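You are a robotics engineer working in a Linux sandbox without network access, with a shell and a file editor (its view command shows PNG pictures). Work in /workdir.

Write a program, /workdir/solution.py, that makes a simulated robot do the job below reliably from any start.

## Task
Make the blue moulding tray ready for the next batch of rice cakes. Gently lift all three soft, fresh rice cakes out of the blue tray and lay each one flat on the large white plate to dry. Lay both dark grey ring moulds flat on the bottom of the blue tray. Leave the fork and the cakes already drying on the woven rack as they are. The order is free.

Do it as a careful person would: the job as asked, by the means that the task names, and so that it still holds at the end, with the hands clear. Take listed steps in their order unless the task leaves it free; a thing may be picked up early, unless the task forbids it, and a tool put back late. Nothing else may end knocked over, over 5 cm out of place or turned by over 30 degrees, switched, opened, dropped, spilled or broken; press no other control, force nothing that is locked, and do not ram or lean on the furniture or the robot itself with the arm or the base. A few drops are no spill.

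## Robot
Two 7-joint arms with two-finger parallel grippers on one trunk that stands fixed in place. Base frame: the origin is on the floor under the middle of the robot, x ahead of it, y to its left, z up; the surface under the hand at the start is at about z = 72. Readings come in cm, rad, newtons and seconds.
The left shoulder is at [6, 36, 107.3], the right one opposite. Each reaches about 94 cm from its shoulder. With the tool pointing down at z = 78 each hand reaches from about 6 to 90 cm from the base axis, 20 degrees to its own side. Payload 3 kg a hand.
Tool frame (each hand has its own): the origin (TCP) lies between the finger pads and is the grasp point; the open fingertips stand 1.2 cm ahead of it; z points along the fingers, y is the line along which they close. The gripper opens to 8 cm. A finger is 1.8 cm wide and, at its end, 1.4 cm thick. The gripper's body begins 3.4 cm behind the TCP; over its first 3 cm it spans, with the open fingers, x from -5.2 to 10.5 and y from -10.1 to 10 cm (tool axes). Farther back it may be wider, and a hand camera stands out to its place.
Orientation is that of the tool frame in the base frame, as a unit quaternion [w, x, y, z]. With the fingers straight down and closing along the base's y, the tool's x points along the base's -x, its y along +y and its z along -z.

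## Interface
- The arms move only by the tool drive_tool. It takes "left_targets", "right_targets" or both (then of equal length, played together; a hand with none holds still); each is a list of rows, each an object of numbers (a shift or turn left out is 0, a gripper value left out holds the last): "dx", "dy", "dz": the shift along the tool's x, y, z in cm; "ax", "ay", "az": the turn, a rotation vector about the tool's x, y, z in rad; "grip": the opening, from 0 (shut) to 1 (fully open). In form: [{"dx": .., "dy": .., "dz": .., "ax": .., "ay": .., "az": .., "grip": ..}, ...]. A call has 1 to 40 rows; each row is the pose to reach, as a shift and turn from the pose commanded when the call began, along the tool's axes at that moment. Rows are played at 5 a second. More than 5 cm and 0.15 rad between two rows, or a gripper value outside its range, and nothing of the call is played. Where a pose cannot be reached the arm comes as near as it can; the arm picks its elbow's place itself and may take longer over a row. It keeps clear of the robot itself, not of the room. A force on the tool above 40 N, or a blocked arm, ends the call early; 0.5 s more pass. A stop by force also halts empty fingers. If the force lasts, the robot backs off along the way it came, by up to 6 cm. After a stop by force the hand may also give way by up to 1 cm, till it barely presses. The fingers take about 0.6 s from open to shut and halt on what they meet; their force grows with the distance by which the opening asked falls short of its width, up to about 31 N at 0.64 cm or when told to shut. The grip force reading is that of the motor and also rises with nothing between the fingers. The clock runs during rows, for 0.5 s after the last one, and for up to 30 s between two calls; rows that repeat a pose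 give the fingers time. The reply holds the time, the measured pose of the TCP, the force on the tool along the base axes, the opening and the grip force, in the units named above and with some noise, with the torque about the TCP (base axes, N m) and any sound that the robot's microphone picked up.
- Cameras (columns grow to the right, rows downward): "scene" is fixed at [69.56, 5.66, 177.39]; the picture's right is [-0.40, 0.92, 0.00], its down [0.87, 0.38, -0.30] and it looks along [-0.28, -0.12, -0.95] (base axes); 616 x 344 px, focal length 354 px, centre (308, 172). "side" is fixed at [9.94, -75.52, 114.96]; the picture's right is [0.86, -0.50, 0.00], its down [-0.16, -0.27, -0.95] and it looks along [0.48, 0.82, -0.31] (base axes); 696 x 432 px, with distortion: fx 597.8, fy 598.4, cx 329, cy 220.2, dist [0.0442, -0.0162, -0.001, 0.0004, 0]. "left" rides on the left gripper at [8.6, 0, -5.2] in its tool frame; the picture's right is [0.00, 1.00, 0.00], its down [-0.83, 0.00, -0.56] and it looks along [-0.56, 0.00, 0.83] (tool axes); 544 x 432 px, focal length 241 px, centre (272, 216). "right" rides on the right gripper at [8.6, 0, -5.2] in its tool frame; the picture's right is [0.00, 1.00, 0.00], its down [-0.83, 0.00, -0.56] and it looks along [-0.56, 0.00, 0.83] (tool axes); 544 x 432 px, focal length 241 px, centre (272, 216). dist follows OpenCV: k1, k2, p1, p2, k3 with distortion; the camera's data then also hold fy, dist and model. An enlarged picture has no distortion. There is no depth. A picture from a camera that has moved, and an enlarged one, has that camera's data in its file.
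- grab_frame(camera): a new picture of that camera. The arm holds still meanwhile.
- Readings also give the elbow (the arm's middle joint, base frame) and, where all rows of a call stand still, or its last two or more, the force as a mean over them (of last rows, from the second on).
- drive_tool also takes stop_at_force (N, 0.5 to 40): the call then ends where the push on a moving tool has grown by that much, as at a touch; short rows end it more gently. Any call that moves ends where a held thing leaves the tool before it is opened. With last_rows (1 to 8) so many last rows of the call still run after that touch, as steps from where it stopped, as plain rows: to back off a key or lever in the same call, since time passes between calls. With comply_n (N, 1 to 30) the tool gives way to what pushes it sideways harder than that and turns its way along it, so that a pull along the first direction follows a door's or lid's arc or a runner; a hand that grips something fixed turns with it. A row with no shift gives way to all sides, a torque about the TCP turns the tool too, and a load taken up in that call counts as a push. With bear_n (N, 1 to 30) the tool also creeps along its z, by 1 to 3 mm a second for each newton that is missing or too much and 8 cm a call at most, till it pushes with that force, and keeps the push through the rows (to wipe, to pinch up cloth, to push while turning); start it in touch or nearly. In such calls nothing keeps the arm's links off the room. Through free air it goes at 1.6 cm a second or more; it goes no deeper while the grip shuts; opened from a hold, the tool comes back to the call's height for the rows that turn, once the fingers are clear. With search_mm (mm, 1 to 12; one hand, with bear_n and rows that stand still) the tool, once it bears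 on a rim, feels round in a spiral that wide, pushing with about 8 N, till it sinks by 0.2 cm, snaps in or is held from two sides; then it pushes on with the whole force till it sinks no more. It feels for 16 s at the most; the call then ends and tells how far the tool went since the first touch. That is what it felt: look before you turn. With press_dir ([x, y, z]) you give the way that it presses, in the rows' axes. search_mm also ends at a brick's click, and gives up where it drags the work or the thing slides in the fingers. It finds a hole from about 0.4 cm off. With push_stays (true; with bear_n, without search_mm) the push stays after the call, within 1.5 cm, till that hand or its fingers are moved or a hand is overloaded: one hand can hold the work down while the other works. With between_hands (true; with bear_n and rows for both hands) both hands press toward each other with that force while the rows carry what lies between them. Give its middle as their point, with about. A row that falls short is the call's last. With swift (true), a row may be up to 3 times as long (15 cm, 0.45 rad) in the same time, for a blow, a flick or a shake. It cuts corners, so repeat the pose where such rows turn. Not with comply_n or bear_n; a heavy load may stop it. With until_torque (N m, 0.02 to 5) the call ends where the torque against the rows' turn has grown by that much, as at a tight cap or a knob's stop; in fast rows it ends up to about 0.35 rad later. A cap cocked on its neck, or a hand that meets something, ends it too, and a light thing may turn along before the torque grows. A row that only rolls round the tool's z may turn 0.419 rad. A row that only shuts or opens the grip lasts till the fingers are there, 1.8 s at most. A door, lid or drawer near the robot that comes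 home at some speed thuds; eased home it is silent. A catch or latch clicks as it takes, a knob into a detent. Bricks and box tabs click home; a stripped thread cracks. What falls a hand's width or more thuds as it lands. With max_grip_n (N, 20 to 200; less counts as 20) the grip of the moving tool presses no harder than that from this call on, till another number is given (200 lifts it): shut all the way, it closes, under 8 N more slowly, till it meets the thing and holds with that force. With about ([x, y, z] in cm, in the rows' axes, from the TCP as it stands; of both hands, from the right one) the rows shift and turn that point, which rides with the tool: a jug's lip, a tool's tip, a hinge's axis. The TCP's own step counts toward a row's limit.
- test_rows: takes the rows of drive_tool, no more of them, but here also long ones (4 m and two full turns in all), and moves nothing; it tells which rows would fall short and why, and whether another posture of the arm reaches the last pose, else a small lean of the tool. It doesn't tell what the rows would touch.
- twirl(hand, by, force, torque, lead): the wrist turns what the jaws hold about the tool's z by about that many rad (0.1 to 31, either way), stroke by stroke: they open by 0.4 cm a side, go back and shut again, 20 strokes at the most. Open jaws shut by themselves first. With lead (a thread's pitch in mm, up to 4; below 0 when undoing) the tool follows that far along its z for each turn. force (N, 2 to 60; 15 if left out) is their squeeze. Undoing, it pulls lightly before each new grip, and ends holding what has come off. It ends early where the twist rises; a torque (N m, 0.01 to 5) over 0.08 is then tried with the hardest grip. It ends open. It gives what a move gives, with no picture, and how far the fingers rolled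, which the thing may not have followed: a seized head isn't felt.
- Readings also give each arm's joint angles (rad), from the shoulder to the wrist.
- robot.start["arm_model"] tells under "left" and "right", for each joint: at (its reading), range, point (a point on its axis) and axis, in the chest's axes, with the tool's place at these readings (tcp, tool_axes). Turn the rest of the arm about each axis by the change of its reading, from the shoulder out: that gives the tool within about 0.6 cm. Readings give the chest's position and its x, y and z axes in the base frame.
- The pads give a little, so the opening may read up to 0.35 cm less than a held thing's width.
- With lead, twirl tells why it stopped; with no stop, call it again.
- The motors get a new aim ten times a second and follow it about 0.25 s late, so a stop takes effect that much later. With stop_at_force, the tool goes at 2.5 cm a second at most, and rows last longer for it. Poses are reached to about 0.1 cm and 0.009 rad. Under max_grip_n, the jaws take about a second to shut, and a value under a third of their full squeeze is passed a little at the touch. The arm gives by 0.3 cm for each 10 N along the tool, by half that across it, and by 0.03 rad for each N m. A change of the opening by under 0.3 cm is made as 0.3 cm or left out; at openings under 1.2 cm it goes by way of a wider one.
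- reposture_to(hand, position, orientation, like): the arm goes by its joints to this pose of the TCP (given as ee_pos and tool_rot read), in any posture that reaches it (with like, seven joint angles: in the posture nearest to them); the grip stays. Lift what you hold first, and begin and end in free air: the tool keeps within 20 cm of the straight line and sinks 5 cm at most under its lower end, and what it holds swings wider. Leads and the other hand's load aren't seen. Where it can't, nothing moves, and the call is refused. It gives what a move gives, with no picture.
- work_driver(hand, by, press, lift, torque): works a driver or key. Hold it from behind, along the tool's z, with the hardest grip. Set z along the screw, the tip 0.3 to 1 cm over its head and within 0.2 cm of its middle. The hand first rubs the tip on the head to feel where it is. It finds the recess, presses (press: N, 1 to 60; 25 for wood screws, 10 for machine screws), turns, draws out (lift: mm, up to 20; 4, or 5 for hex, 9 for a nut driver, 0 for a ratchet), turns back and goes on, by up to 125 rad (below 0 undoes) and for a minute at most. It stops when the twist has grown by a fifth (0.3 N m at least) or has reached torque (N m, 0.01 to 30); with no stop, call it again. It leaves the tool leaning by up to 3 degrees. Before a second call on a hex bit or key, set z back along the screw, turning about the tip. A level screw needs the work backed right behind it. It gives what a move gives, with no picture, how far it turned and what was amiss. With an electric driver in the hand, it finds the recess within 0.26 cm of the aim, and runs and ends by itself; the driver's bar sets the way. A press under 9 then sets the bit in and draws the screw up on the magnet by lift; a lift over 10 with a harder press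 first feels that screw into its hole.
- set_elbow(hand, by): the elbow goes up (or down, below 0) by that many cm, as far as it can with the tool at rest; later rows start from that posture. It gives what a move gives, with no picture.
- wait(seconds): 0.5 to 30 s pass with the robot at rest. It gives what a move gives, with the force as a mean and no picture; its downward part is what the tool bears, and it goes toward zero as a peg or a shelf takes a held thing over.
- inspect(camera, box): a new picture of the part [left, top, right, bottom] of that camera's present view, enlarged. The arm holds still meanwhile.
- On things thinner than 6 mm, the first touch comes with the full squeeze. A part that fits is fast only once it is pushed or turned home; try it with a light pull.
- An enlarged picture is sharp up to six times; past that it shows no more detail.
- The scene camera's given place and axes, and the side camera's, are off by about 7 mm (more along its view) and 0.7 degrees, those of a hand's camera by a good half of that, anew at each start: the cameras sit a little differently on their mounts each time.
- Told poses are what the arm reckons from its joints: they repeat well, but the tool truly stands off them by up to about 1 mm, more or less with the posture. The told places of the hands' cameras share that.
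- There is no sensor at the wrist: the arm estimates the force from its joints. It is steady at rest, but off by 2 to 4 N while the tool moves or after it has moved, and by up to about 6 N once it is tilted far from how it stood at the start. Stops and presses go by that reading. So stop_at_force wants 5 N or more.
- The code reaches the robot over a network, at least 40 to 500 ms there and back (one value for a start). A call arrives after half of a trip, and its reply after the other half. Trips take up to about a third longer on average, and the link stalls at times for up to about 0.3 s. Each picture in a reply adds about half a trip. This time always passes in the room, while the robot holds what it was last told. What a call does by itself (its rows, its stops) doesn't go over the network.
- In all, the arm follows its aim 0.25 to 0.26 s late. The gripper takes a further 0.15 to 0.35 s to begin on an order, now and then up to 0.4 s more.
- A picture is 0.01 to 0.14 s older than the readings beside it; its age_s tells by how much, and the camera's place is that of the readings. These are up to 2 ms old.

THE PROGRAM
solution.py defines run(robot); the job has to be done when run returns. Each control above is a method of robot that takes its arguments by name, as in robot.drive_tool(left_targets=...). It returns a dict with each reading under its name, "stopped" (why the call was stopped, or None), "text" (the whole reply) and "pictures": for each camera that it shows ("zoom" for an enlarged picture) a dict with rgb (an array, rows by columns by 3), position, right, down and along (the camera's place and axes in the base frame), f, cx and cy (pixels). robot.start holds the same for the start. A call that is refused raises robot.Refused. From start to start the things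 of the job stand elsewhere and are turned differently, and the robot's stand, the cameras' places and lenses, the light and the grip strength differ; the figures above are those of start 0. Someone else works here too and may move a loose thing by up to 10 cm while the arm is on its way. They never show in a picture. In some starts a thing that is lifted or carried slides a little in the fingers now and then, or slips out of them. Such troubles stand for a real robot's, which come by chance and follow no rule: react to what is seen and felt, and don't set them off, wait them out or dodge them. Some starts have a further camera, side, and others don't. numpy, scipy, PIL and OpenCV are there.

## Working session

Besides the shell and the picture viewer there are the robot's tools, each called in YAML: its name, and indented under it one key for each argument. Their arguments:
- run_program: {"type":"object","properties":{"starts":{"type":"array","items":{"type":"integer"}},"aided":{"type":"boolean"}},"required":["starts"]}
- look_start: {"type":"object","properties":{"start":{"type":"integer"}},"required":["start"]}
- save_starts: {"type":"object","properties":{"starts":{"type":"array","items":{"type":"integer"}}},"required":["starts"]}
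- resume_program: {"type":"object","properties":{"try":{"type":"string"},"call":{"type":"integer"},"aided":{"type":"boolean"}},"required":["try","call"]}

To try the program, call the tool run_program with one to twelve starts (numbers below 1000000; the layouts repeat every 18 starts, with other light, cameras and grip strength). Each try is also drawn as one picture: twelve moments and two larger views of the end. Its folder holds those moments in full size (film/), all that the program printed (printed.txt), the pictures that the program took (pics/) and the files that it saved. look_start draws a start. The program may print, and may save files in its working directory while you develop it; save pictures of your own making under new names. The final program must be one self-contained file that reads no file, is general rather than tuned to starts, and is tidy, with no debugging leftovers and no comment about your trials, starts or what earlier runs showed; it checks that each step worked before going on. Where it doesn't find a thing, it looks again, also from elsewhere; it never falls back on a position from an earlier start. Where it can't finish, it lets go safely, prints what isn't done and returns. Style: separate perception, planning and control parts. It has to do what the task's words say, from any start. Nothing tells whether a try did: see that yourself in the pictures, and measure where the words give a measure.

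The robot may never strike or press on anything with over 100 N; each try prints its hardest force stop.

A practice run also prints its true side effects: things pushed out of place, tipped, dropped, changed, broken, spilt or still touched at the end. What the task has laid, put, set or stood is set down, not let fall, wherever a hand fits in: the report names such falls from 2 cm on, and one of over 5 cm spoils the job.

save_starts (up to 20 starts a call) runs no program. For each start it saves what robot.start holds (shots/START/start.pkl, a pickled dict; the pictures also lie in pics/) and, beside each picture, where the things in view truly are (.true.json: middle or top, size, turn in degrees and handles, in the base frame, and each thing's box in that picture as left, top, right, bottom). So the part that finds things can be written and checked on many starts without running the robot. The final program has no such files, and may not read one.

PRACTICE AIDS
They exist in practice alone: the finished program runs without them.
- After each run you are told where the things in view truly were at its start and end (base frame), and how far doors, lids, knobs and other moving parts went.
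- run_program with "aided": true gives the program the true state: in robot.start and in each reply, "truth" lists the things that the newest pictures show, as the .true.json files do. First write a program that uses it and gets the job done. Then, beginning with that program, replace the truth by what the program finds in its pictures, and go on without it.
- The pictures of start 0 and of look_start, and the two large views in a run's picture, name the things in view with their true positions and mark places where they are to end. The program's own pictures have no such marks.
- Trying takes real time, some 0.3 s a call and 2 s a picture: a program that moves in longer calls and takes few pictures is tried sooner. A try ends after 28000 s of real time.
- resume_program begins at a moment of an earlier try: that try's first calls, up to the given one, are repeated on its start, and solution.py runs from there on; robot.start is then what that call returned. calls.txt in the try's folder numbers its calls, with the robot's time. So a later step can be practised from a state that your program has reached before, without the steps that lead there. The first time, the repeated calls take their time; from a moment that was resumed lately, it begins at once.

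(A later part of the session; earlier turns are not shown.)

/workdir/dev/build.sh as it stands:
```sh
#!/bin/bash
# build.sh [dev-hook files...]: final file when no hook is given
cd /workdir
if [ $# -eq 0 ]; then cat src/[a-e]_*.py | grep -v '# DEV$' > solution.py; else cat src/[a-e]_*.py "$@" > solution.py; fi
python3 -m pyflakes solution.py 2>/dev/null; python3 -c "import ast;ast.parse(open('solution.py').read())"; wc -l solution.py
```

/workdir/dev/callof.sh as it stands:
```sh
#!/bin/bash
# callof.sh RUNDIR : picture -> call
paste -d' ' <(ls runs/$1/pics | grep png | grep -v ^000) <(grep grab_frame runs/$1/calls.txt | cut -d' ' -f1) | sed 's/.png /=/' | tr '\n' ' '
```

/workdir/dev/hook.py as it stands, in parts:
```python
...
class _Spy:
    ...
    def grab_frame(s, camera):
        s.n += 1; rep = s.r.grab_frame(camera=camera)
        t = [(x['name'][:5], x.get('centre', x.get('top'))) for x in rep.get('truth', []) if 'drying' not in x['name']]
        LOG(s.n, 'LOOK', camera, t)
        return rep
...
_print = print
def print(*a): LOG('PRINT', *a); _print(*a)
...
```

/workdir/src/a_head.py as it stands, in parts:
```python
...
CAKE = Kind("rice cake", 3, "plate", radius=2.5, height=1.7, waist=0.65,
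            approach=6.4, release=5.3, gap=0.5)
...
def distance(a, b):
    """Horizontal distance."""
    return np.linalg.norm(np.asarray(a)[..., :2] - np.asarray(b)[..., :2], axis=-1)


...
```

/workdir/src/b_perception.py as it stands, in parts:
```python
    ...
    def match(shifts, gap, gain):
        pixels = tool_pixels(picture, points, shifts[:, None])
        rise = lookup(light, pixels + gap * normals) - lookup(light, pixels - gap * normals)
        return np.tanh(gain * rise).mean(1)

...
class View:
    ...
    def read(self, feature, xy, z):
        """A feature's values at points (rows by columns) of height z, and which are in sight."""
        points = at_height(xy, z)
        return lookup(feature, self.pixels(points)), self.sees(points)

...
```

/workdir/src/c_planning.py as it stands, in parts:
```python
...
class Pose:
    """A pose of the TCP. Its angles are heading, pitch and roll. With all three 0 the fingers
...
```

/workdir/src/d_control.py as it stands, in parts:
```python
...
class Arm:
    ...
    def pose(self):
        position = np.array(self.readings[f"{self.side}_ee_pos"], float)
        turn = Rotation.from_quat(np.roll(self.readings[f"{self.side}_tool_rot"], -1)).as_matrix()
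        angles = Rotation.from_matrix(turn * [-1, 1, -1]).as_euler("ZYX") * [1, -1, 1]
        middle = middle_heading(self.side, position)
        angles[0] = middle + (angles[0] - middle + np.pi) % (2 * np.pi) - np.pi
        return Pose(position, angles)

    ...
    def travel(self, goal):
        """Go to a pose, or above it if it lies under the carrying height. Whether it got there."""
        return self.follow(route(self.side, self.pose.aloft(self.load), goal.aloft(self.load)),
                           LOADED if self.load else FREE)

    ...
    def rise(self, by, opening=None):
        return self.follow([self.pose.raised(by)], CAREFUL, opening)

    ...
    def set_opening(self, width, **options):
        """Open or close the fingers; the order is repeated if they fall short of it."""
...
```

run_program:
  starts: [161,166,177,167,165,164]

```text
start 161: the program ran to its end; ended at 263 s after 137 calls; force stops 0; side effects: none; picture: runs/064_start161/film.png
truly, at the start (base frame, cm): fresh rice cake middle [33.3, -8.2, 73.0]; dinner plate middle [75.6, -10.2, 73.5], turned -128.0 degrees; fresh rice cake middle [39.4, -10.2, 73.0]; fresh rice cake middle [38.7, 0.1, 73.0]; ring mould middle [52.5, 12.9, 72.6], turned 179.0 degrees; blue tray top [33.8, -2.9, 72.3], turned -89.0 degrees; ring mould middle [68.1, 15.5, 72.6], turned -8.0 degrees; drying rice cake middle [49.4, 24.3, 72.7], turned -82.0 degrees; drying rice cake middle [55.7, 23.1, 72.7], turned 67.0 degrees; drying rice cake middle [43.5, 25.5, 72.8], turned 43.0 degrees; drying rice cake middle [49.2, 30.1, 72.7], turned 144.0 degrees; drying rice cake middle [55.6, 29.0, 72.7], turned -154.0 degrees; drying rice cake middle [62.0, 23.6, 72.7], turned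 154.0 degrees; drying rice cake middle [44.0, 31.1, 72.7], turned -156.0 degrees; drying rice cake middle [37.6, 24.7, 72.7], turned 112.0 degrees; drying rice cake middle [62.1, 29.2, 72.7], turned -110.0 degrees
truly, at the end (base frame, cm): fresh rice cake middle [73.4, -7.0, 73.5]; dinner plate middle [75.6, -10.2, 73.5], turned -128.0 degrees; fresh rice cake middle [73.3, -13.3, 73.4]; fresh rice cake middle [79.2, -10.1, 73.7]; ring mould middle [33.5, -12.7, 72.9], turned 92.0 degrees; blue tray top [33.8, -2.9, 72.3], turned -89.0 degrees; ring mould middle [38.7, 2.3, 72.9], turned -34.0 degrees; drying rice cake middle [57.3, 47.5, 72.7], turned -69.0 degrees; drying rice cake middle [62.4, 41.8, 72.7], turned -29.0 degrees; drying rice cake middle [62.9, 47.7, 72.7], turned -148.0 degrees; drying rice cake middle [56.4, 41.4, 72.7], turned 97.0 degrees; drying rice cake middle [68.1, 47.0, 72.8], turned -69.0 degrees; drying rice cake middle [61.7, 53.3, 72.8], turned 67.0 degrees; drying rice cake middle [67.8, 41.8, 72.7], turned -161.0 degrees; drying rice cake middle [50.8, 47.8, 72.7], turned -121.0 degrees; drying rice cake middle [55.4, 53.3, 72.7], turned 142.0 degrees
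Done: the cakes lie on the plate and the rings in the tray.

start 166: the program ran to its end; ended at 303 s after 138 calls; force stops 0; side effects: none; picture: runs/064_start166/film.png
truly, at the start (base frame, cm): fresh rice cake middle [38.3, -3.2, 73.0]; dinner plate middle [76.9, -5.1, 73.4], turned -105.0 degrees; fresh rice cake middle [44.4, -5.2, 73.0]; fresh rice cake middle [43.7, 5.1, 73.0]; ring mould middle [59.6, 18.1, 72.6], turned -129.0 degrees; blue tray top [38.8, 2.1, 72.3], turned -89.0 degrees; ring mould middle [77.4, 18.0, 72.6], turned -71.0 degrees; drying rice cake middle [60.7, 28.1, 72.7], turned 67.0 degrees; drying rice cake middle [67.0, 28.6, 72.7], turned 154.0 degrees; drying rice cake middle [60.6, 34.0, 72.7], turned -154.0 degrees; drying rice cake middle [67.1, 34.2, 72.7], turned -110.0 degrees; drying rice cake middle [54.4, 29.3, 72.7], turned -82.0 degrees; drying rice cake middle [72.4, 28.7, 72.8], turned -113.0 degrees; drying rice cake middle [72.3, 33.9, 72.8], turned -97.0 degrees; drying rice cake middle [54.2, 35.1, 72.7], turned 144.0 degrees; drying rice cake middle [67.0, 39.7, 72.7], turned -11.0 degrees
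truly, at the end (base frame, cm): fresh rice cake middle [79.3, -7.7, 73.5]; dinner plate middle [76.9, -5.1, 73.4], turned -105.0 degrees; fresh rice cake middle [72.7, -6.1, 73.4]; fresh rice cake middle [76.6, -1.1, 73.5]; ring mould middle [43.7, 7.0, 72.9], turned -129.0 degrees; blue tray top [38.8, 2.1, 72.3], turned -89.0 degrees; ring mould middle [43.8, -2.9, 72.9], turned -71.0 degrees; drying rice cake middle [61.4, 46.4, 72.7], turned 97.0 degrees; drying rice cake middle [55.0, 46.6, 72.8], turned 173.0 degrees; drying rice cake middle [60.3, 40.2, 72.7], turned -164.0 degrees; drying rice cake middle [54.0, 41.0, 72.7], turned -48.0 degrees; drying rice cake middle [67.4, 46.8, 72.7], turned -29.0 degrees; drying rice cake middle [62.3, 52.5, 72.7], turned -69.0 degrees; drying rice cake middle [67.0, 39.7, 72.7], turned -11.0 degrees; drying rice cake middle [55.8, 52.8, 72.7], turned -121.0 degrees; drying rice cake middle [60.6, 34.0, 72.7], turned -154.0 degrees
Done: the cakes lie on the plate and the rings in the tray.

start 177: the program ran to its end; ended at 264 s after 137 calls; force stops 0; side effects: none; picture: runs/064_start177/film.png
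truly, at the start (base frame, cm): fresh rice cake middle [38.3, -3.2, 73.0]; dinner plate middle [70.4, -4.8, 73.2], turned 89.0 degrees; fresh rice cake middle [44.4, -5.2, 73.0]; fresh rice cake middle [43.7, 5.1, 73.0]; ring mould middle [64.2, 16.4, 72.6], turned 153.0 degrees; blue tray top [38.9, 2.0, 72.3], turned -89.0 degrees; ring mould middle [73.0, 18.0, 72.6], turned -90.0 degrees; drying rice cake middle [60.7, 28.1, 72.7], turned 67.0 degrees; drying rice cake middle [67.0, 28.6, 72.7], turned 154.0 degrees; drying rice cake middle [60.6, 34.0, 72.7], turned -154.0 degrees; drying rice cake middle [54.4, 29.3, 72.7], turned -82.0 degrees; drying rice cake middle [67.1, 34.2, 72.7], turned -110.0 degrees; drying rice cake middle [72.4, 28.7, 72.8], turned -113.0 degrees; drying rice cake middle [54.2, 35.0, 72.7], turned 144.0 degrees; drying rice cake middle [72.3, 33.9, 72.8], turned -97.0 degrees; drying rice cake middle [67.0, 39.6, 72.7], turned -11.0 degrees
truly, at the end (base frame, cm): fresh rice cake middle [68.7, -1.5, 73.3]; dinner plate middle [70.4, -4.8, 73.2], turned 89.0 degrees; fresh rice cake middle [68.7, -7.9, 73.3]; fresh rice cake middle [74.3, -4.6, 73.3]; ring mould middle [43.8, -2.9, 72.9], turned 153.0 degrees; blue tray top [38.8, 2.0, 72.3], turned -89.0 degrees; ring mould middle [43.7, 7.2, 72.9], turned -90.0 degrees; drying rice cake middle [61.4, 46.4, 72.7], turned 97.0 degrees; drying rice cake middle [55.0, 46.6, 72.8], turned 173.0 degrees; drying rice cake middle [60.3, 40.2, 72.7], turned -164.0 degrees; drying rice cake middle [54.1, 40.9, 72.7], turned -48.0 degrees; drying rice cake middle [67.4, 46.7, 72.7], turned -29.0 degrees; drying rice cake middle [62.3, 52.5, 72.7], turned -69.0 degrees; drying rice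 cake middle [55.9, 52.8, 72.7], turned -121.0 degrees; drying rice cake middle [67.0, 39.6, 72.7], turned -11.0 degrees; drying rice cake middle [49.0, 46.9, 72.7], turned -128.0 degrees
Done: the cakes lie on the plate and the rings in the tray.

start 167: the program ran to its end; ended at 295 s after 142 calls; force stops 0; side effects: none; picture: runs/064_start167/film.png
truly, at the start (base frame, cm): fresh rice cake middle [40.1, -3.6, 73.1]; dinner plate middle [90.6, -12.2, 73.4], turned 121.0 degrees; fresh rice cake middle [33.9, -1.6, 73.0]; fresh rice cake middle [34.9, -12.1, 73.1]; ring mould middle [57.9, 12.0, 72.6], turned 75.0 degrees; blue tray top [39.7, -9.0, 72.4], turned 91.0 degrees; ring mould middle [75.4, 13.9, 72.6], turned -58.0 degrees; drying rice cake middle [54.4, 24.3, 72.7], turned -82.0 degrees; drying rice cake middle [54.2, 30.0, 72.7], turned 144.0 degrees; drying rice cake middle [48.5, 25.5, 72.8], turned 43.0 degrees; drying rice cake middle [49.0, 31.1, 72.7], turned -156.0 degrees; drying rice cake middle [60.6, 29.0, 72.7], turned -154.0 degrees; drying rice cake middle [60.7, 23.1, 72.7], turned 67.0 degrees; drying rice cake middle [54.1, 35.9, 72.7], turned -48.0 degrees; drying rice cake middle [42.6, 24.7, 72.7], turned 112.0 degrees; drying rice cake middle [43.6, 30.9, 72.7], turned -108.0 degrees
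truly, at the end (base frame, cm): fresh rice cake middle [91.8, -15.6, 73.4]; dinner plate middle [90.6, -12.2, 73.4], turned 121.0 degrees; fresh rice cake middle [86.4, -12.0, 73.5]; fresh rice cake middle [90.7, -8.2, 73.4]; ring mould middle [34.7, -13.9, 73.1], turned 76.0 degrees; blue tray top [39.7, -9.0, 72.4], turned 91.0 degrees; ring mould middle [34.7, -4.2, 73.0], turned -58.0 degrees; drying rice cake middle [62.3, 47.5, 72.7], turned -69.0 degrees; drying rice cake middle [61.4, 41.4, 72.7], turned 97.0 degrees; drying rice cake middle [55.9, 47.8, 72.7], turned -121.0 degrees; drying rice cake middle [55.0, 41.6, 72.8], turned 173.0 degrees; drying rice cake middle [67.4, 41.7, 72.7], turned -29.0 degrees; drying rice cake middle [60.4, 53.3, 72.7], turned 142.0 degrees; drying rice cake middle [67.9, 47.7, 72.7], turned -148.0 degrees; drying rice cake middle [60.3, 35.2, 72.7], turned -164.0 degrees; drying rice cake middle [54.1, 53.5, 72.8], turned -76.0 degrees
Done: the cakes lie on the plate and the rings in the tray.

start 165: the program ran to its end; ended at 386 s after 174 calls; force stops 0; side effects: none; picture: runs/064_start165/film.png
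truly, at the start (base frame, cm): fresh rice cake middle [38.3, -8.2, 73.0]; dinner plate middle [74.3, -12.0, 73.4], turned 34.0 degrees; fresh rice cake middle [44.4, -10.2, 73.0]; fresh rice cake middle [43.7, 0.1, 73.0]; ring mould middle [66.1, 12.5, 72.6], turned 147.0 degrees; blue tray top [38.8, -3.0, 72.3], turned -89.0 degrees; ring mould middle [79.6, 13.2, 72.8], turned -127.0 degrees; drying rice cake middle [67.0, 23.6, 72.7], turned 154.0 degrees; drying rice cake middle [60.7, 23.1, 72.7], turned 67.0 degrees; drying rice cake middle [72.4, 23.7, 72.8], turned -113.0 degrees; drying rice cake middle [67.1, 29.2, 72.7], turned -110.0 degrees; drying rice cake middle [60.6, 29.0, 72.7], turned -154.0 degrees; drying rice cake middle [72.3, 28.9, 72.8], turned -97.0 degrees; drying rice cake middle [54.4, 24.3, 72.7], turned -82.0 degrees; drying rice cake middle [77.7, 23.7, 72.8], turned 64.0 degrees; drying rice cake middle [67.0, 34.6, 72.7], turned -11.0 degrees
truly, at the end (base frame, cm): fresh rice cake middle [72.1, -8.8, 73.4]; dinner plate middle [74.3, -12.0, 73.4], turned 34.0 degrees; fresh rice cake middle [72.2, -15.4, 73.4]; fresh rice cake middle [78.0, -12.0, 73.5]; ring mould middle [43.8, 1.9, 72.9], turned 148.0 degrees; blue tray top [38.9, -3.0, 72.3], turned -89.0 degrees; ring mould middle [43.4, -8.0, 72.9], turned -127.0 degrees; drying rice cake middle [62.3, 47.5, 72.7], turned -69.0 degrees; drying rice cake middle [61.4, 41.4, 72.7], turned 97.0 degrees; drying rice cake middle [55.9, 47.8, 72.7], turned -121.0 degrees; drying rice cake middle [55.0, 41.6, 72.8], turned 173.0 degrees; drying rice cake middle [60.4, 53.3, 72.7], turned 142.0 degrees; drying rice cake middle [67.4, 41.7, 72.7], turned -29.0 degrees;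 drying rice cake middle [67.9, 47.7, 72.7], turned -148.0 degrees; drying rice cake middle [60.3, 35.2, 72.7], turned -164.0 degrees; drying rice cake middle [54.1, 53.5, 72.8], turned -76.0 degrees
Looking again: the rice cake slipped out of the hand.
Done: the cakes lie on the plate and the rings in the tray.

start 164: the program ran to its end; ended at 324 s after 139 calls; force stops 0; side effects: none; picture: runs/064_start164/film.png
truly, at the start (base frame, cm): fresh rice cake middle [34.6, -6.7, 73.1]; dinner plate middle [77.3, -8.7, 73.5], turned 166.0 degrees; fresh rice cake middle [28.6, -4.7, 73.0]; fresh rice cake middle [29.4, -15.1, 73.2]; ring mould middle [59.0, 13.2, 72.6], turned 149.0 degrees; blue tray top [34.2, -11.9, 72.5], turned 92.0 degrees; ring mould middle [71.8, 13.5, 72.6], turned -8.0 degrees; fork middle [38.1, -17.8, 73.1], turned 117.0 degrees; blue moulding tray middle [34.2, -11.9, 74.8], turned 92.0 degrees; drying rice cake middle [55.7, 23.1, 72.7], turned 67.0 degrees; drying rice cake middle [49.4, 24.3, 72.7], turned -82.0 degrees; steel bowl middle [38.3, -38.1, 66.6], turned -90.0 degrees; drying rice cake middle [55.6, 29.0, 72.7], turned -154.0 degrees; drying rice cake middle [62.0, 23.6, 72.7], turned 154.0 degrees; drying rice cake middle [43.5, 25.5, 72.8], turned 43.0 degrees; drying rice cake middle [49.2, 30.1, 72.7], turned 144.0 degrees
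truly, at the end (base frame, cm): fresh rice cake middle [79.2, -12.0, 73.5]; dinner plate middle [77.3, -8.7, 73.5], turned 166.0 degrees; fresh rice cake middle [73.5, -9.9, 73.5]; fresh rice cake middle [78.1, -5.9, 73.6]; ring mould middle [29.1, -6.9, 73.0], turned 150.0 degrees; blue tray top [34.3, -11.7, 72.5], turned 91.0 degrees; ring mould middle [29.3, -17.2, 73.1], turned -9.0 degrees; drying rice cake middle [57.3, 47.5, 72.7], turned -69.0 degrees; drying rice cake middle [62.4, 41.7, 72.7], turned -29.0 degrees; drying rice cake middle [62.9, 47.7, 72.7], turned -148.0 degrees; drying rice cake middle [56.4, 41.4, 72.7], turned 97.0 degrees; drying rice cake middle [68.1, 47.0, 72.8], turned -69.0 degrees; drying rice cake middle [67.8, 41.8, 72.7], turned -161.0 degrees; drying rice cake middle [61.7, 53.3, 72.8], turned 67.0 degrees; drying rice cake middle [55.4, 53.3, 72.7], turned 142.0 degrees; drying rice cake middle [50.9, 47.8, 72.7], turned -121.0 degrees
Done: the cakes lie on the plate and the rings in the tray.
```

```bash
cd /workdir; cat > dev/wid.py <<'E'
import sys,glob,re
# widths around each cake lift
for run in sys.argv[1:]:
  for d in sorted(glob.glob(f'runs/{run}_start*'), key=lambda s:int(s.split('start')[1])):
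    L=open(d+'/log.txt').read().split('\n'); print('==',d)
    cur=[]
    for l in L:
        m=re.match(r"(\d+) t ([\d.]+) (\w) (\d+) .* w ([\d.]+) ([-\d.]+) J",l)
        if m:
            w=float(m[5])
            if w<4.9: cur.append('%s%.2f(%s)'%('' if cur else '#'+m[1]+' ',w,m[6]))
            elif cur: print('  ',' '.join(cur)); cur=[]
        elif cur and l.startswith('NCC'): cur.append('['+l[4:]+']')
        elif l.startswith('PRINT') and 'reposture' not in l: print('  ',l)
E
python3 dev/wid.py 064
```

```text
== runs/064_start161
   #12 4.50(0.1) 3.93(0.6) 3.91(0.8) 3.91(1.1) [0.94 [-2  0]] 3.91(0.1) 3.91(0.4) 3.91(0.7) [0.98 [0 0]] 3.91(0.4) 3.91(0.1)
   #39 4.51(0.5) 3.93(0.3) 3.91(0.2) 3.91(0.4) [0.95 [-1  0]] 3.91(0.1) 3.91(0.6) 3.91(0.1) [0.99 [0 0]] 3.91(0.1) 3.91(0.7)
   #67 4.50(0.3) 3.91(0.2) 3.91(0.2) 3.91(0.0) [0.95 [-2  0]] 3.91(0.1) 3.91(0.1) 3.91(0.1) [0.98 [0 0]] 3.91(0.2) 3.91(0.1)
   PRINT Done: the cakes lie on the plate and the rings in the tray.
== runs/064_start164
   #12 4.51(0.4) 4.09(0.0) 4.09(0.4) 4.09(0.7) [0.94 [-2  0]] 4.09(0.4) 4.09(0.0) 4.09(0.2) 4.09(0.4) [0.98 [0 0]] 4.09(0.8) 4.09(0.1)
   #40 4.49(0.2) 3.83(0.4) 3.72(0.0) 3.72(0.1) [0.95 [-1  0]] 3.72(0.2) 3.72(0.1) 3.72(0.8) [0.96 [0 0]] 3.72(0.3) 3.72(0.6)
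   #68 4.51(0.4) 3.81(0.7) 3.63(0.3) 3.63(0.0) [0.89 [-3  0]] 3.63(0.1) 3.63(0.5) 3.63(0.1) [0.95 [0 0]] 3.63(0.1) 3.63(0.2)
   PRINT Done: the cakes lie on the plate and the rings in the tray.
== runs/064_start165
   #12 4.51(0.4) 4.06(0.1) 4.06(0.2) 4.06(0.1) [0.94 [-2  0]] 4.06(0.2) 4.06(0.2) 4.06(0.1) [0.99 [0 0]] 4.06(0.2) 4.06(0.5)
   #39 4.46(0.2) 4.04(0.2) 4.04(0.1) 4.04(0.1) [0.96 [-1  0]] 4.04(0.3) 4.04(0.5) 4.04(0.9) [0.97 [0 0]] 4.04(0.2) 4.04(0.0)
   #67 4.51(0.1) 4.04(0.2) 4.04(0.4) 4.04(0.2) [0.95 [-3  0]] 4.05(0.1) 4.05(0.0) 4.05(0.0)
   PRINT Looking again: the rice cake slipped out of the hand.
   #104 4.50(0.1) 4.04(0.2) 4.04(0.5) 4.04(0.2) [0.71 [-1  0]] 4.04(0.2) 4.04(0.3) 4.04(0.5) [0.99 [0 0]] 4.04(0.3) 4.04(0.5)
   PRINT Done: the cakes lie on the plate and the rings in the tray.
== runs/064_start166
   #12 4.51(0.1) 3.92(0.7) 3.92(0.5) 3.92(0.4) [0.98 [-1  0]] 3.92(0.4) 3.92(0.4) 3.92(0.3) [0.99 [0 0]] 3.92(0.3) 3.92(1.2)
   #39 4.51(0.5) 3.92(0.4) 3.92(1.4) 3.92(0.4) [0.96 [-1  0]] 3.92(0.5) 3.92(0.2) 3.92(0.5) [0.96 [0 0]] 3.92(0.5) 3.92(0.6)
   #66 4.51(0.2) 3.92(0.1) 3.92(0.1) 3.92(0.3) [0.87 [-2  0]] 3.92(0.5) 3.92(0.3) 3.92(0.1) 3.92(0.1) [0.94 [0 0]] 3.92(0.4) 3.92(0.2)
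   PRINT Done: the cakes lie on the plate and the rings in the tray.
== runs/064_start167
   #13 4.50(0.1) 3.93(0.1) 3.93(0.6) 3.93(0.1) [0.93 [-2  0]] 3.93(0.3) 3.93(0.3) 3.93(0.0) [0.98 [0 0]] 3.93(0.0) 3.93(0.1)
   #42 4.50(0.3) 3.93(0.1) 3.93(0.2) 3.93(0.7) [0.98 [-1  0]] 3.93(0.0) 3.93(0.4) 3.93(0.3) [0.98 [0 0]] 3.93(0.4) 3.93(0.2)
   #70 4.50(0.0) 3.93(0.1) 3.93(0.4) 3.93(0.3) [0.91 [-2  0]] 3.93(0.4) 3.93(0.1) 3.93(0.2) 3.93(0.6) [0.96 [0 0]] 3.93(0.4) 3.93(0.4)
   PRINT Done: the cakes lie on the plate and the rings in the tray.
== runs/064_start177
   #12 4.51(0.6) 4.04(0.1) 4.04(0.1) 4.04(0.0) [0.93 [-2  0]] 4.04(0.1) 4.04(0.1) 4.04(0.4) [0.88 [-1  0]] 4.04(0.4) 4.04(0.2)
   #39 4.50(0.1) 4.04(0.3) 4.04(0.5) 4.04(0.6) [0.94 [-1  0]] 4.04(0.5) 4.04(0.1) 4.04(0.1) [0.97 [0 0]] 4.04(0.2) 4.04(0.6)
   #67 4.50(0.4) 4.03(0.0) 4.04(0.4) 4.03(0.2) [0.95 [-3  0]] 4.03(0.1) 4.03(0.2) 4.03(0.0) [0.96 [0 0]] 4.03(0.3) 4.03(0.8)
   PRINT Done: the cakes lie on the plate and the rings in the tray.
```

```bash
cd /workdir; awk '$1>=64 && $1<=80 || /NCC|grain|PRINT/' runs/064_start165/log.txt | sed -n 1,60p | cut -c1-190 | sed 's/ J \[.*\]//' ; dev/callof.sh 064_start165; cat dev/pics.py
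```

```text
grain 1.45
NCC 0.94 [-2  0]
grain 1.47
NCC 0.99 [0 0]
grain 0.98
NCC 0.96 [-1  0]
grain 0.88
NCC 0.97 [0 0]
64 t 127.5 r 4  [44.19, -10.21, 80.8] [ 2.55 -0.11 -0.  ] F [0.0, 0.7, 1.0] w 6.4 0.0  
65 t 131.3 r 15 {'stop_at_force': 10} [44.25, -10.15, 74.87] [ 2.55 -0.1  -0.  ] F [1.9, 0.8, 0.6] w 6.4 0.0  
66 t 134.4 r 16 {'stop_at_force': 5} [44.28, -10.12, 73.63] [ 2.55 -0.1  -0.  ] F [0.2, 0.4, 1.4] w 6.4 0.1 stopped in row 12 (right hand): the 
67 t 135.7 r 1  [44.3, -10.16, 73.64] [ 2.55 -0.1   0.  ] F [0.4, 0.4, -0.6] w 4.51 0.1  
68 t 137.6 r 1  [44.3, -10.16, 73.63] [ 2.55 -0.1   0.  ] F [0.5, 0.5, -0.7] w 4.04 0.2  
69 t 139.5 r 6  [44.22, -10.18, 74.79] [ 2.55 -0.1   0.  ] F [-1.0, -0.4, -0.7] w 4.04 0.4  
70 LOOK right []
71 t 141.6 r 5  [44.24, -10.21, 75.52] [ 2.55 -0.1   0.  ] F [-0.1, -0.1, 0.3] w 4.04 0.2  
72 LOOK right []
grain 1.55
NCC 0.95 [-3  0]
73 t 147.2 r 22  [72.24, -15.06, 80.84] [ 1.05 -0.1  -0.  ] F [-0.5, 0.3, 0.6] w 4.05 0.1  
74 LOOK right []
grain 0.11
75 t 150.1 r 9  [72.21, -15.11, 83.34] [ 1.05 -0.1  -0.  ] F [-0.1, 0.9, -1.6] w 4.05 0.0  
76 t 151.6 r 4  [72.22, -15.11, 83.34] [ 1.05 -0.1  -0.  ] F [0.0, 0.9, -1.7] w 4.05 0.0  
77 t 153.0 r 1  [72.22, -15.11, 83.34] [ 1.05 -0.1  -0.  ] F [-0.1, 0.8, -1.5] w 8.0 0.1  
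PRINT Looking again: the rice cake slipped out of the hand.
78 t 156.1 r 12  [63.1, -3.09, 106.0] [ 0.  -0.1  0. ] F [-0.2, -0.2, -0.2] w 8.0 0.0  
79 LOOK right []
80 t 159.1 r 9  [41.36, -5.0, 104.11] [ 0.   -0.35 -0.  ] F [0.5, 0.3, 0.0] w 8.0 0.0  
grain 1.79
NCC 0.71 [-1  0]
grain 1.1
NCC 0.99 [0 0]
PRINT Done: the cakes lie on the plate and the rings in the tray.
004_right=3 006_right=5 009_right=7 019_right=15 021_right=17 024_right=19 028_right=22 038_right=30 041_right=32 044_right=34 054_right=42 056_right=44 059_right=46 063_right=49 073_right=57 076_right=59 080_right=62 090_right=70 092_right=72 095_right=74 101_right=79 103_right=81 105_right=83 108_right=85 110_right=87 113_right=89 117_left=92 119_left=94 122_left=96 126_right=99 135_right=107 137_right=109 139_right=111 143_right=114 152_right=122 154_right=124 158_left=127 168_left=136 172_left=139 181_left=147 183_left=149 185_left=151 195_left=160 199_left=163 207_left=171 209_left=173 """python3 dev/pics.py COLS SCALE RUN:START:n,n ... (picture numbers; a-b ranges)"""
import sys,glob,cv2,numpy as np,os
cols,scale=int(sys.argv[1]),float(sys.argv[2]); ims=[]
for a in sys.argv[3:]:
    r,s,ns=a.split(':'); d=f'/workdir/runs/{r}_start{s}/pics/'
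    files=sorted(f for f in glob.glob(d+'*.png') if ('left' in f or 'right' in f) and not os.path.basename(f).startswith('000'))
    for n in ns.split(','):
        lo,hi=(map(int,n.split('-')) if '-' in n else (int(n),int(n)))
        for f in files:
            k=int(os.path.basename(f).split('_')[0])
            if lo<=k<=hi:
                im=cv2.imread(f); cv2.putText(im,f'{s}:{k}',(5,30),0,1.0,(0,255,255),2); ims.append(im)
while len(ims)%cols: ims.append(ims[0]*0)
cv2.imwrite('/tmp/o.png',cv2.resize(np.vstack([np.hstack(ims[i:i+cols]) for i in range(0,len(ims),cols)]),None,fx=scale,fy=scale,interpolation=cv2.INTER_AREA))
```

```bash
cd /workdir; python3 dev/pics.py 3 0.9 064:165:90-113; sed -n 72,75p runs/064_start165/calls.txt | cut -c1-200
```

```text
72 141.8 s grab_frame
73 147.2 s drive_tool
74 147.4 s grab_frame
75 150.1 s drive_tool
```

View /tmp/o.png

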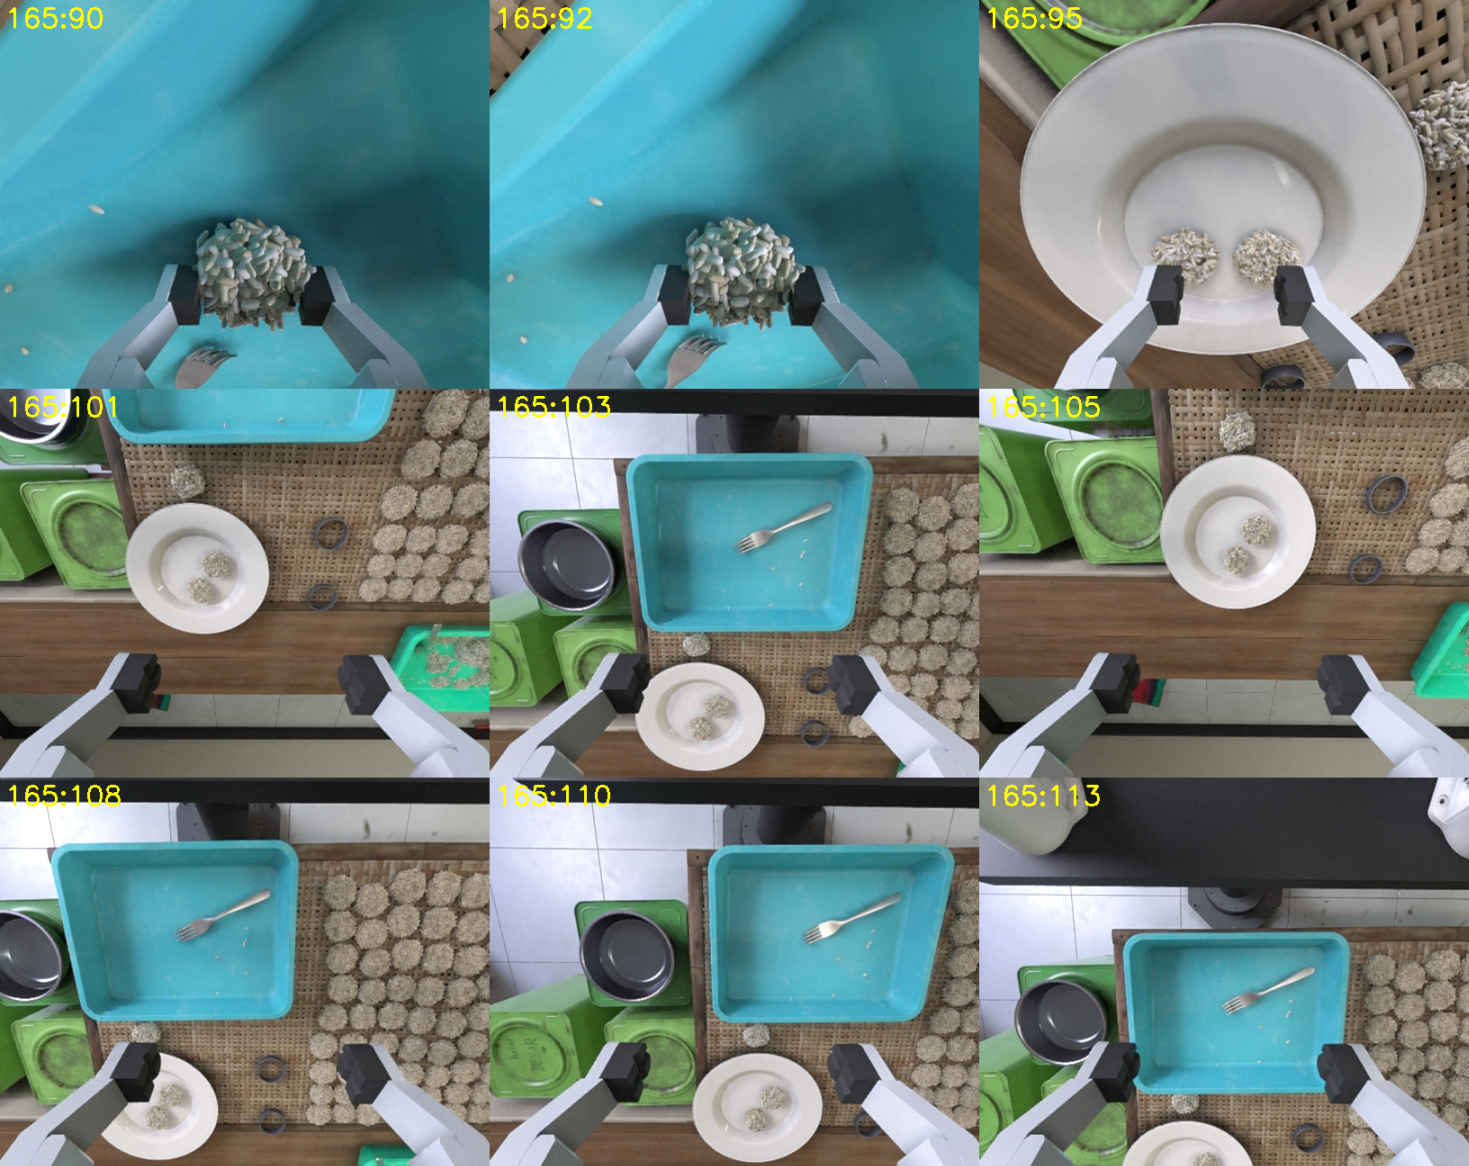

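```bash
cd /workdir; ls -d runs/*_start* | sed 's/runs.//; s/_start.*//' | uniq -c | awk '$1>=4{printf "%s:%s ",$2,$1}'; echo; for d in runs/0[3-6]*_start*; do if grep -q "slipped" $d/printed.txt 2>/dev/null; then echo -n "$d: "; grep -h "Looking" $d/printed.txt | sed 's/Looking again: the //' | tr '\n' ' '; [ -f $d/log.txt ] && echo -n " [log]"; echo; fi; done
```

```text
005:12 008:8 010:6 011:7 012:6 016:6 020:4 022:8 023:9 024:9 031:6 032:8 033:5 034:9 035:9 037:9 038:9 046:9 047:9 049:9 050:9 054:4 063:4 064:6 
runs/031_start79:  [log]
runs/031_start83:  [log]
runs/033_start100: rice cake slipped on its way down. ring mould slipped on its way down.  [log]
runs/033_start101: rice cake slipped on its way down. ring mould slipped on its way down.  [log]
runs/033_start102: rice cake slipped on its way down. ring mould slipped on its way down.  [log]
runs/033_start98: rice cake slipped on its way down. rice cake did not come up with the hand. ring mould slipped on its way down.  [log]
runs/033_start99: rice cake slipped on its way down. ring mould slipped on its way down.  [log]
runs/035_start118: rice cake slipped out of the hand. rice cake did not come up with the hand. hand met something on its way down. hand met something on its way down. Looking again: there is no way to take the rice cake. 
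runs/047_start152: rice cake slipped out of the hand. rice cake did not come up with the hand. rice cake did not come up with the hand. 
runs/047_start157: rice cake slipped out of the hand. rice cake did not come up with the hand. 
runs/049_start166: rice cake did not come up with the hand. rice cake slipped out of the hand. rice cake did not come up with the hand. rice cake did not come up with the hand. rice cake did not come up with the hand. rice cake did not come up with the hand. 
runs/064_start165: rice cake slipped out of the hand.  [log]
```

```bash
cd /workdir; cat > dev/exp_carry.py <<'E'

HOLD = None
def run(robot):
    st = robot.start
    class A(Arm):
        def __init__(s, robot, side): s.robot, s.side, s.readings, s.load = robot, side, robot.start, CAKE
    arm = A(robot, 'right')
    def show(tag):
        rep = robot.grab_frame(camera='right')
        t = [x for x in rep.get('truth', []) if x['name'] == 'fresh rice cake']
        p = arm.pose.position; c = min(t, key=lambda t: distance(t['centre'], p)) if t else None
        _print(tag, 't', rep['clock'], p, 'w', arm.opening, c and (np.array(c['centre']) - p, c['top_z']))
    if HOLD:
        arm.set_opening(HOLD); arm.rise(1.2, opening=arm.opening - 0.03); show('up'); arm.rise(0.7); show('up')
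    arm.travel(Pose(np.array([72.24, -15.06, 80.84]), np.array([1.05, -0.1, 0]))); show('end')
E
dev/build.sh dev/hook.py dev/exp_carry.py
```

```text
1449 solution.py
```

resume_program:
  try: "064_start165"
  call: 72
  aided: true

```text
start 165: the program crashed; ended at 147 s after 2 calls; force stops 0; side effects: fresh cake was dropped, not set down; fresh rice cake was let fall 6 cm into its place; picture: runs/065_start165/film.png
truly, at the start (base frame, cm): fresh rice cake middle [38.3, -8.2, 73.0]; dinner plate middle [74.3, -12.0, 73.4], turned 34.0 degrees; fresh rice cake middle [44.4, -10.2, 73.0]; fresh rice cake middle [43.7, 0.1, 73.0]; ring mould middle [66.1, 12.5, 72.6], turned 147.0 degrees; blue tray top [38.8, -3.0, 72.3], turned -89.0 degrees; ring mould middle [79.6, 13.2, 72.8], turned -127.0 degrees; drying rice cake middle [67.0, 23.6, 72.7], turned 154.0 degrees; drying rice cake middle [60.7, 23.1, 72.7], turned 67.0 degrees; drying rice cake middle [72.4, 23.7, 72.8], turned -113.0 degrees; drying rice cake middle [67.1, 29.2, 72.7], turned -110.0 degrees; drying rice cake middle [60.6, 29.0, 72.7], turned -154.0 degrees; drying rice cake middle [72.3, 28.9, 72.8], turned -97.0 degrees; drying rice cake middle [54.4, 24.3, 72.7], turned -82.0 degrees; drying rice cake middle [77.7, 23.7, 72.8], turned 64.0 degrees; drying rice cake middle [67.0, 34.6, 72.7], turned -11.0 degrees
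truly, at the end (base frame, cm): fresh rice cake middle [72.1, -8.8, 73.4]; dinner plate middle [74.3, -12.0, 73.4], turned 34.0 degrees; fresh rice cake middle [56.5, -12.4, 72.7]; fresh rice cake middle [78.0, -12.0, 73.5]; ring mould middle [66.1, 12.5, 72.6], turned 147.0 degrees; blue tray top [38.9, -3.0, 72.3], turned -89.0 degrees; ring mould middle [79.6, 13.2, 72.8], turned -127.0 degrees; stained tin lid middle [69.8, -34.8, 65.7], turned -88.0 degrees; drying rice cake middle [62.3, 47.5, 72.7], turned -69.0 degrees; drying rice cake middle [61.4, 41.4, 72.7], turned 97.0 degrees; drying rice cake middle [55.9, 47.8, 72.7], turned -121.0 degrees; drying rice cake middle [55.0, 41.6, 72.8], turned 173.0 degrees; drying rice cake middle [67.4, 41.7, 72.7], turned -29.0 degrees; drying rice cake middle [60.4, 53.3, 72.7], turned 142.0 degrees; drying rice cake middle [67.9, 47.7, 72.7], turned -148.0 degrees; drying rice cake middle [60.3, 35.2, 72.7], turned -164.0 degrees
Traceback (most recent call last):
  File "solution.py", line 1449, in run
    arm.travel(Pose(np.array([72.24, -15.06, 80.84]), np.array([1.05, -0.1, 0]))); show('end')
                                                                                   ~~~~^^^^^^^
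  File "solution.py", line 1446, in show
    _print(tag, 't', rep['clock'], p, 'w', arm.opening, c and (np.array(c['centre']) - p, c['top_z']))
                     ~~~^^^^^^^^^
KeyError: 'clock'
```

```bash
cd /workdir; sed -i "s/'t', rep\['clock'\], //; s/^HOLD = None/HOLD = 3.7/" dev/exp_carry.py; dev/build.sh dev/hook.py dev/exp_carry.py
```

```text
1449 solution.py
```

resume_program:
  try: "064_start165"
  call: 68
  aided: true

```text
start 165: the program ran to its end; ended at 149 s after 7 calls; force stops 0; side effects: none; picture: runs/066_start165/film.png
truly, at the start (base frame, cm): fresh rice cake middle [38.3, -8.2, 73.0]; dinner plate middle [74.3, -12.0, 73.4], turned 34.0 degrees; fresh rice cake middle [44.4, -10.2, 73.0]; fresh rice cake middle [43.7, 0.1, 73.0]; ring mould middle [66.1, 12.5, 72.6], turned 147.0 degrees; blue tray top [38.8, -3.0, 72.3], turned -89.0 degrees; ring mould middle [79.6, 13.2, 72.8], turned -127.0 degrees; drying rice cake middle [67.0, 23.6, 72.7], turned 154.0 degrees; drying rice cake middle [60.7, 23.1, 72.7], turned 67.0 degrees; drying rice cake middle [72.4, 23.7, 72.8], turned -113.0 degrees; drying rice cake middle [67.1, 29.2, 72.7], turned -110.0 degrees; drying rice cake middle [60.6, 29.0, 72.7], turned -154.0 degrees; drying rice cake middle [72.3, 28.9, 72.8], turned -97.0 degrees; drying rice cake middle [54.4, 24.3, 72.7], turned -82.0 degrees; drying rice cake middle [77.7, 23.7, 72.8], turned 64.0 degrees; drying rice cake middle [67.0, 34.6, 72.7], turned -11.0 degrees
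truly, at the end (base frame, cm): fresh rice cake middle [72.1, -8.8, 73.4]; dinner plate middle [74.3, -12.0, 73.4], turned 34.0 degrees; fresh rice cake middle [44.2, -10.2, 73.0]; fresh rice cake middle [78.0, -12.0, 73.5]; ring mould middle [66.1, 12.5, 72.6], turned 147.0 degrees; blue tray top [38.9, -3.0, 72.3], turned -89.0 degrees; ring mould middle [79.6, 13.2, 72.8], turned -127.0 degrees; stained tin lid middle [69.8, -34.8, 65.7], turned -88.0 degrees; drying rice cake middle [62.3, 47.5, 72.7], turned -69.0 degrees; drying rice cake middle [61.4, 41.4, 72.7], turned 97.0 degrees; drying rice cake middle [55.9, 47.8, 72.7], turned -121.0 degrees; drying rice cake middle [55.0, 41.6, 72.8], turned 173.0 degrees; drying rice cake middle [67.4, 41.7, 72.7], turned -29.0 degrees; drying rice cake middle [60.4, 53.3, 72.7], turned 142.0 degrees; drying rice cake middle [67.9, 47.7, 72.7], turned -148.0 degrees; drying rice cake middle [60.3, 35.2, 72.7], turned -164.0 degrees
up [ 44.23 -10.17  74.84] w 3.19 (array([ 0.07, -0.03, -0.74]), 75.3)
up [ 44.24 -10.2   75.5 ] w 3.51 (array([-0.04,  0.  , -2.5 ]), 74.1)
end [ 72.31 -15.11  80.83] w 3.51 (array([-0.21,  6.31, -7.43]), 74.4)
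```

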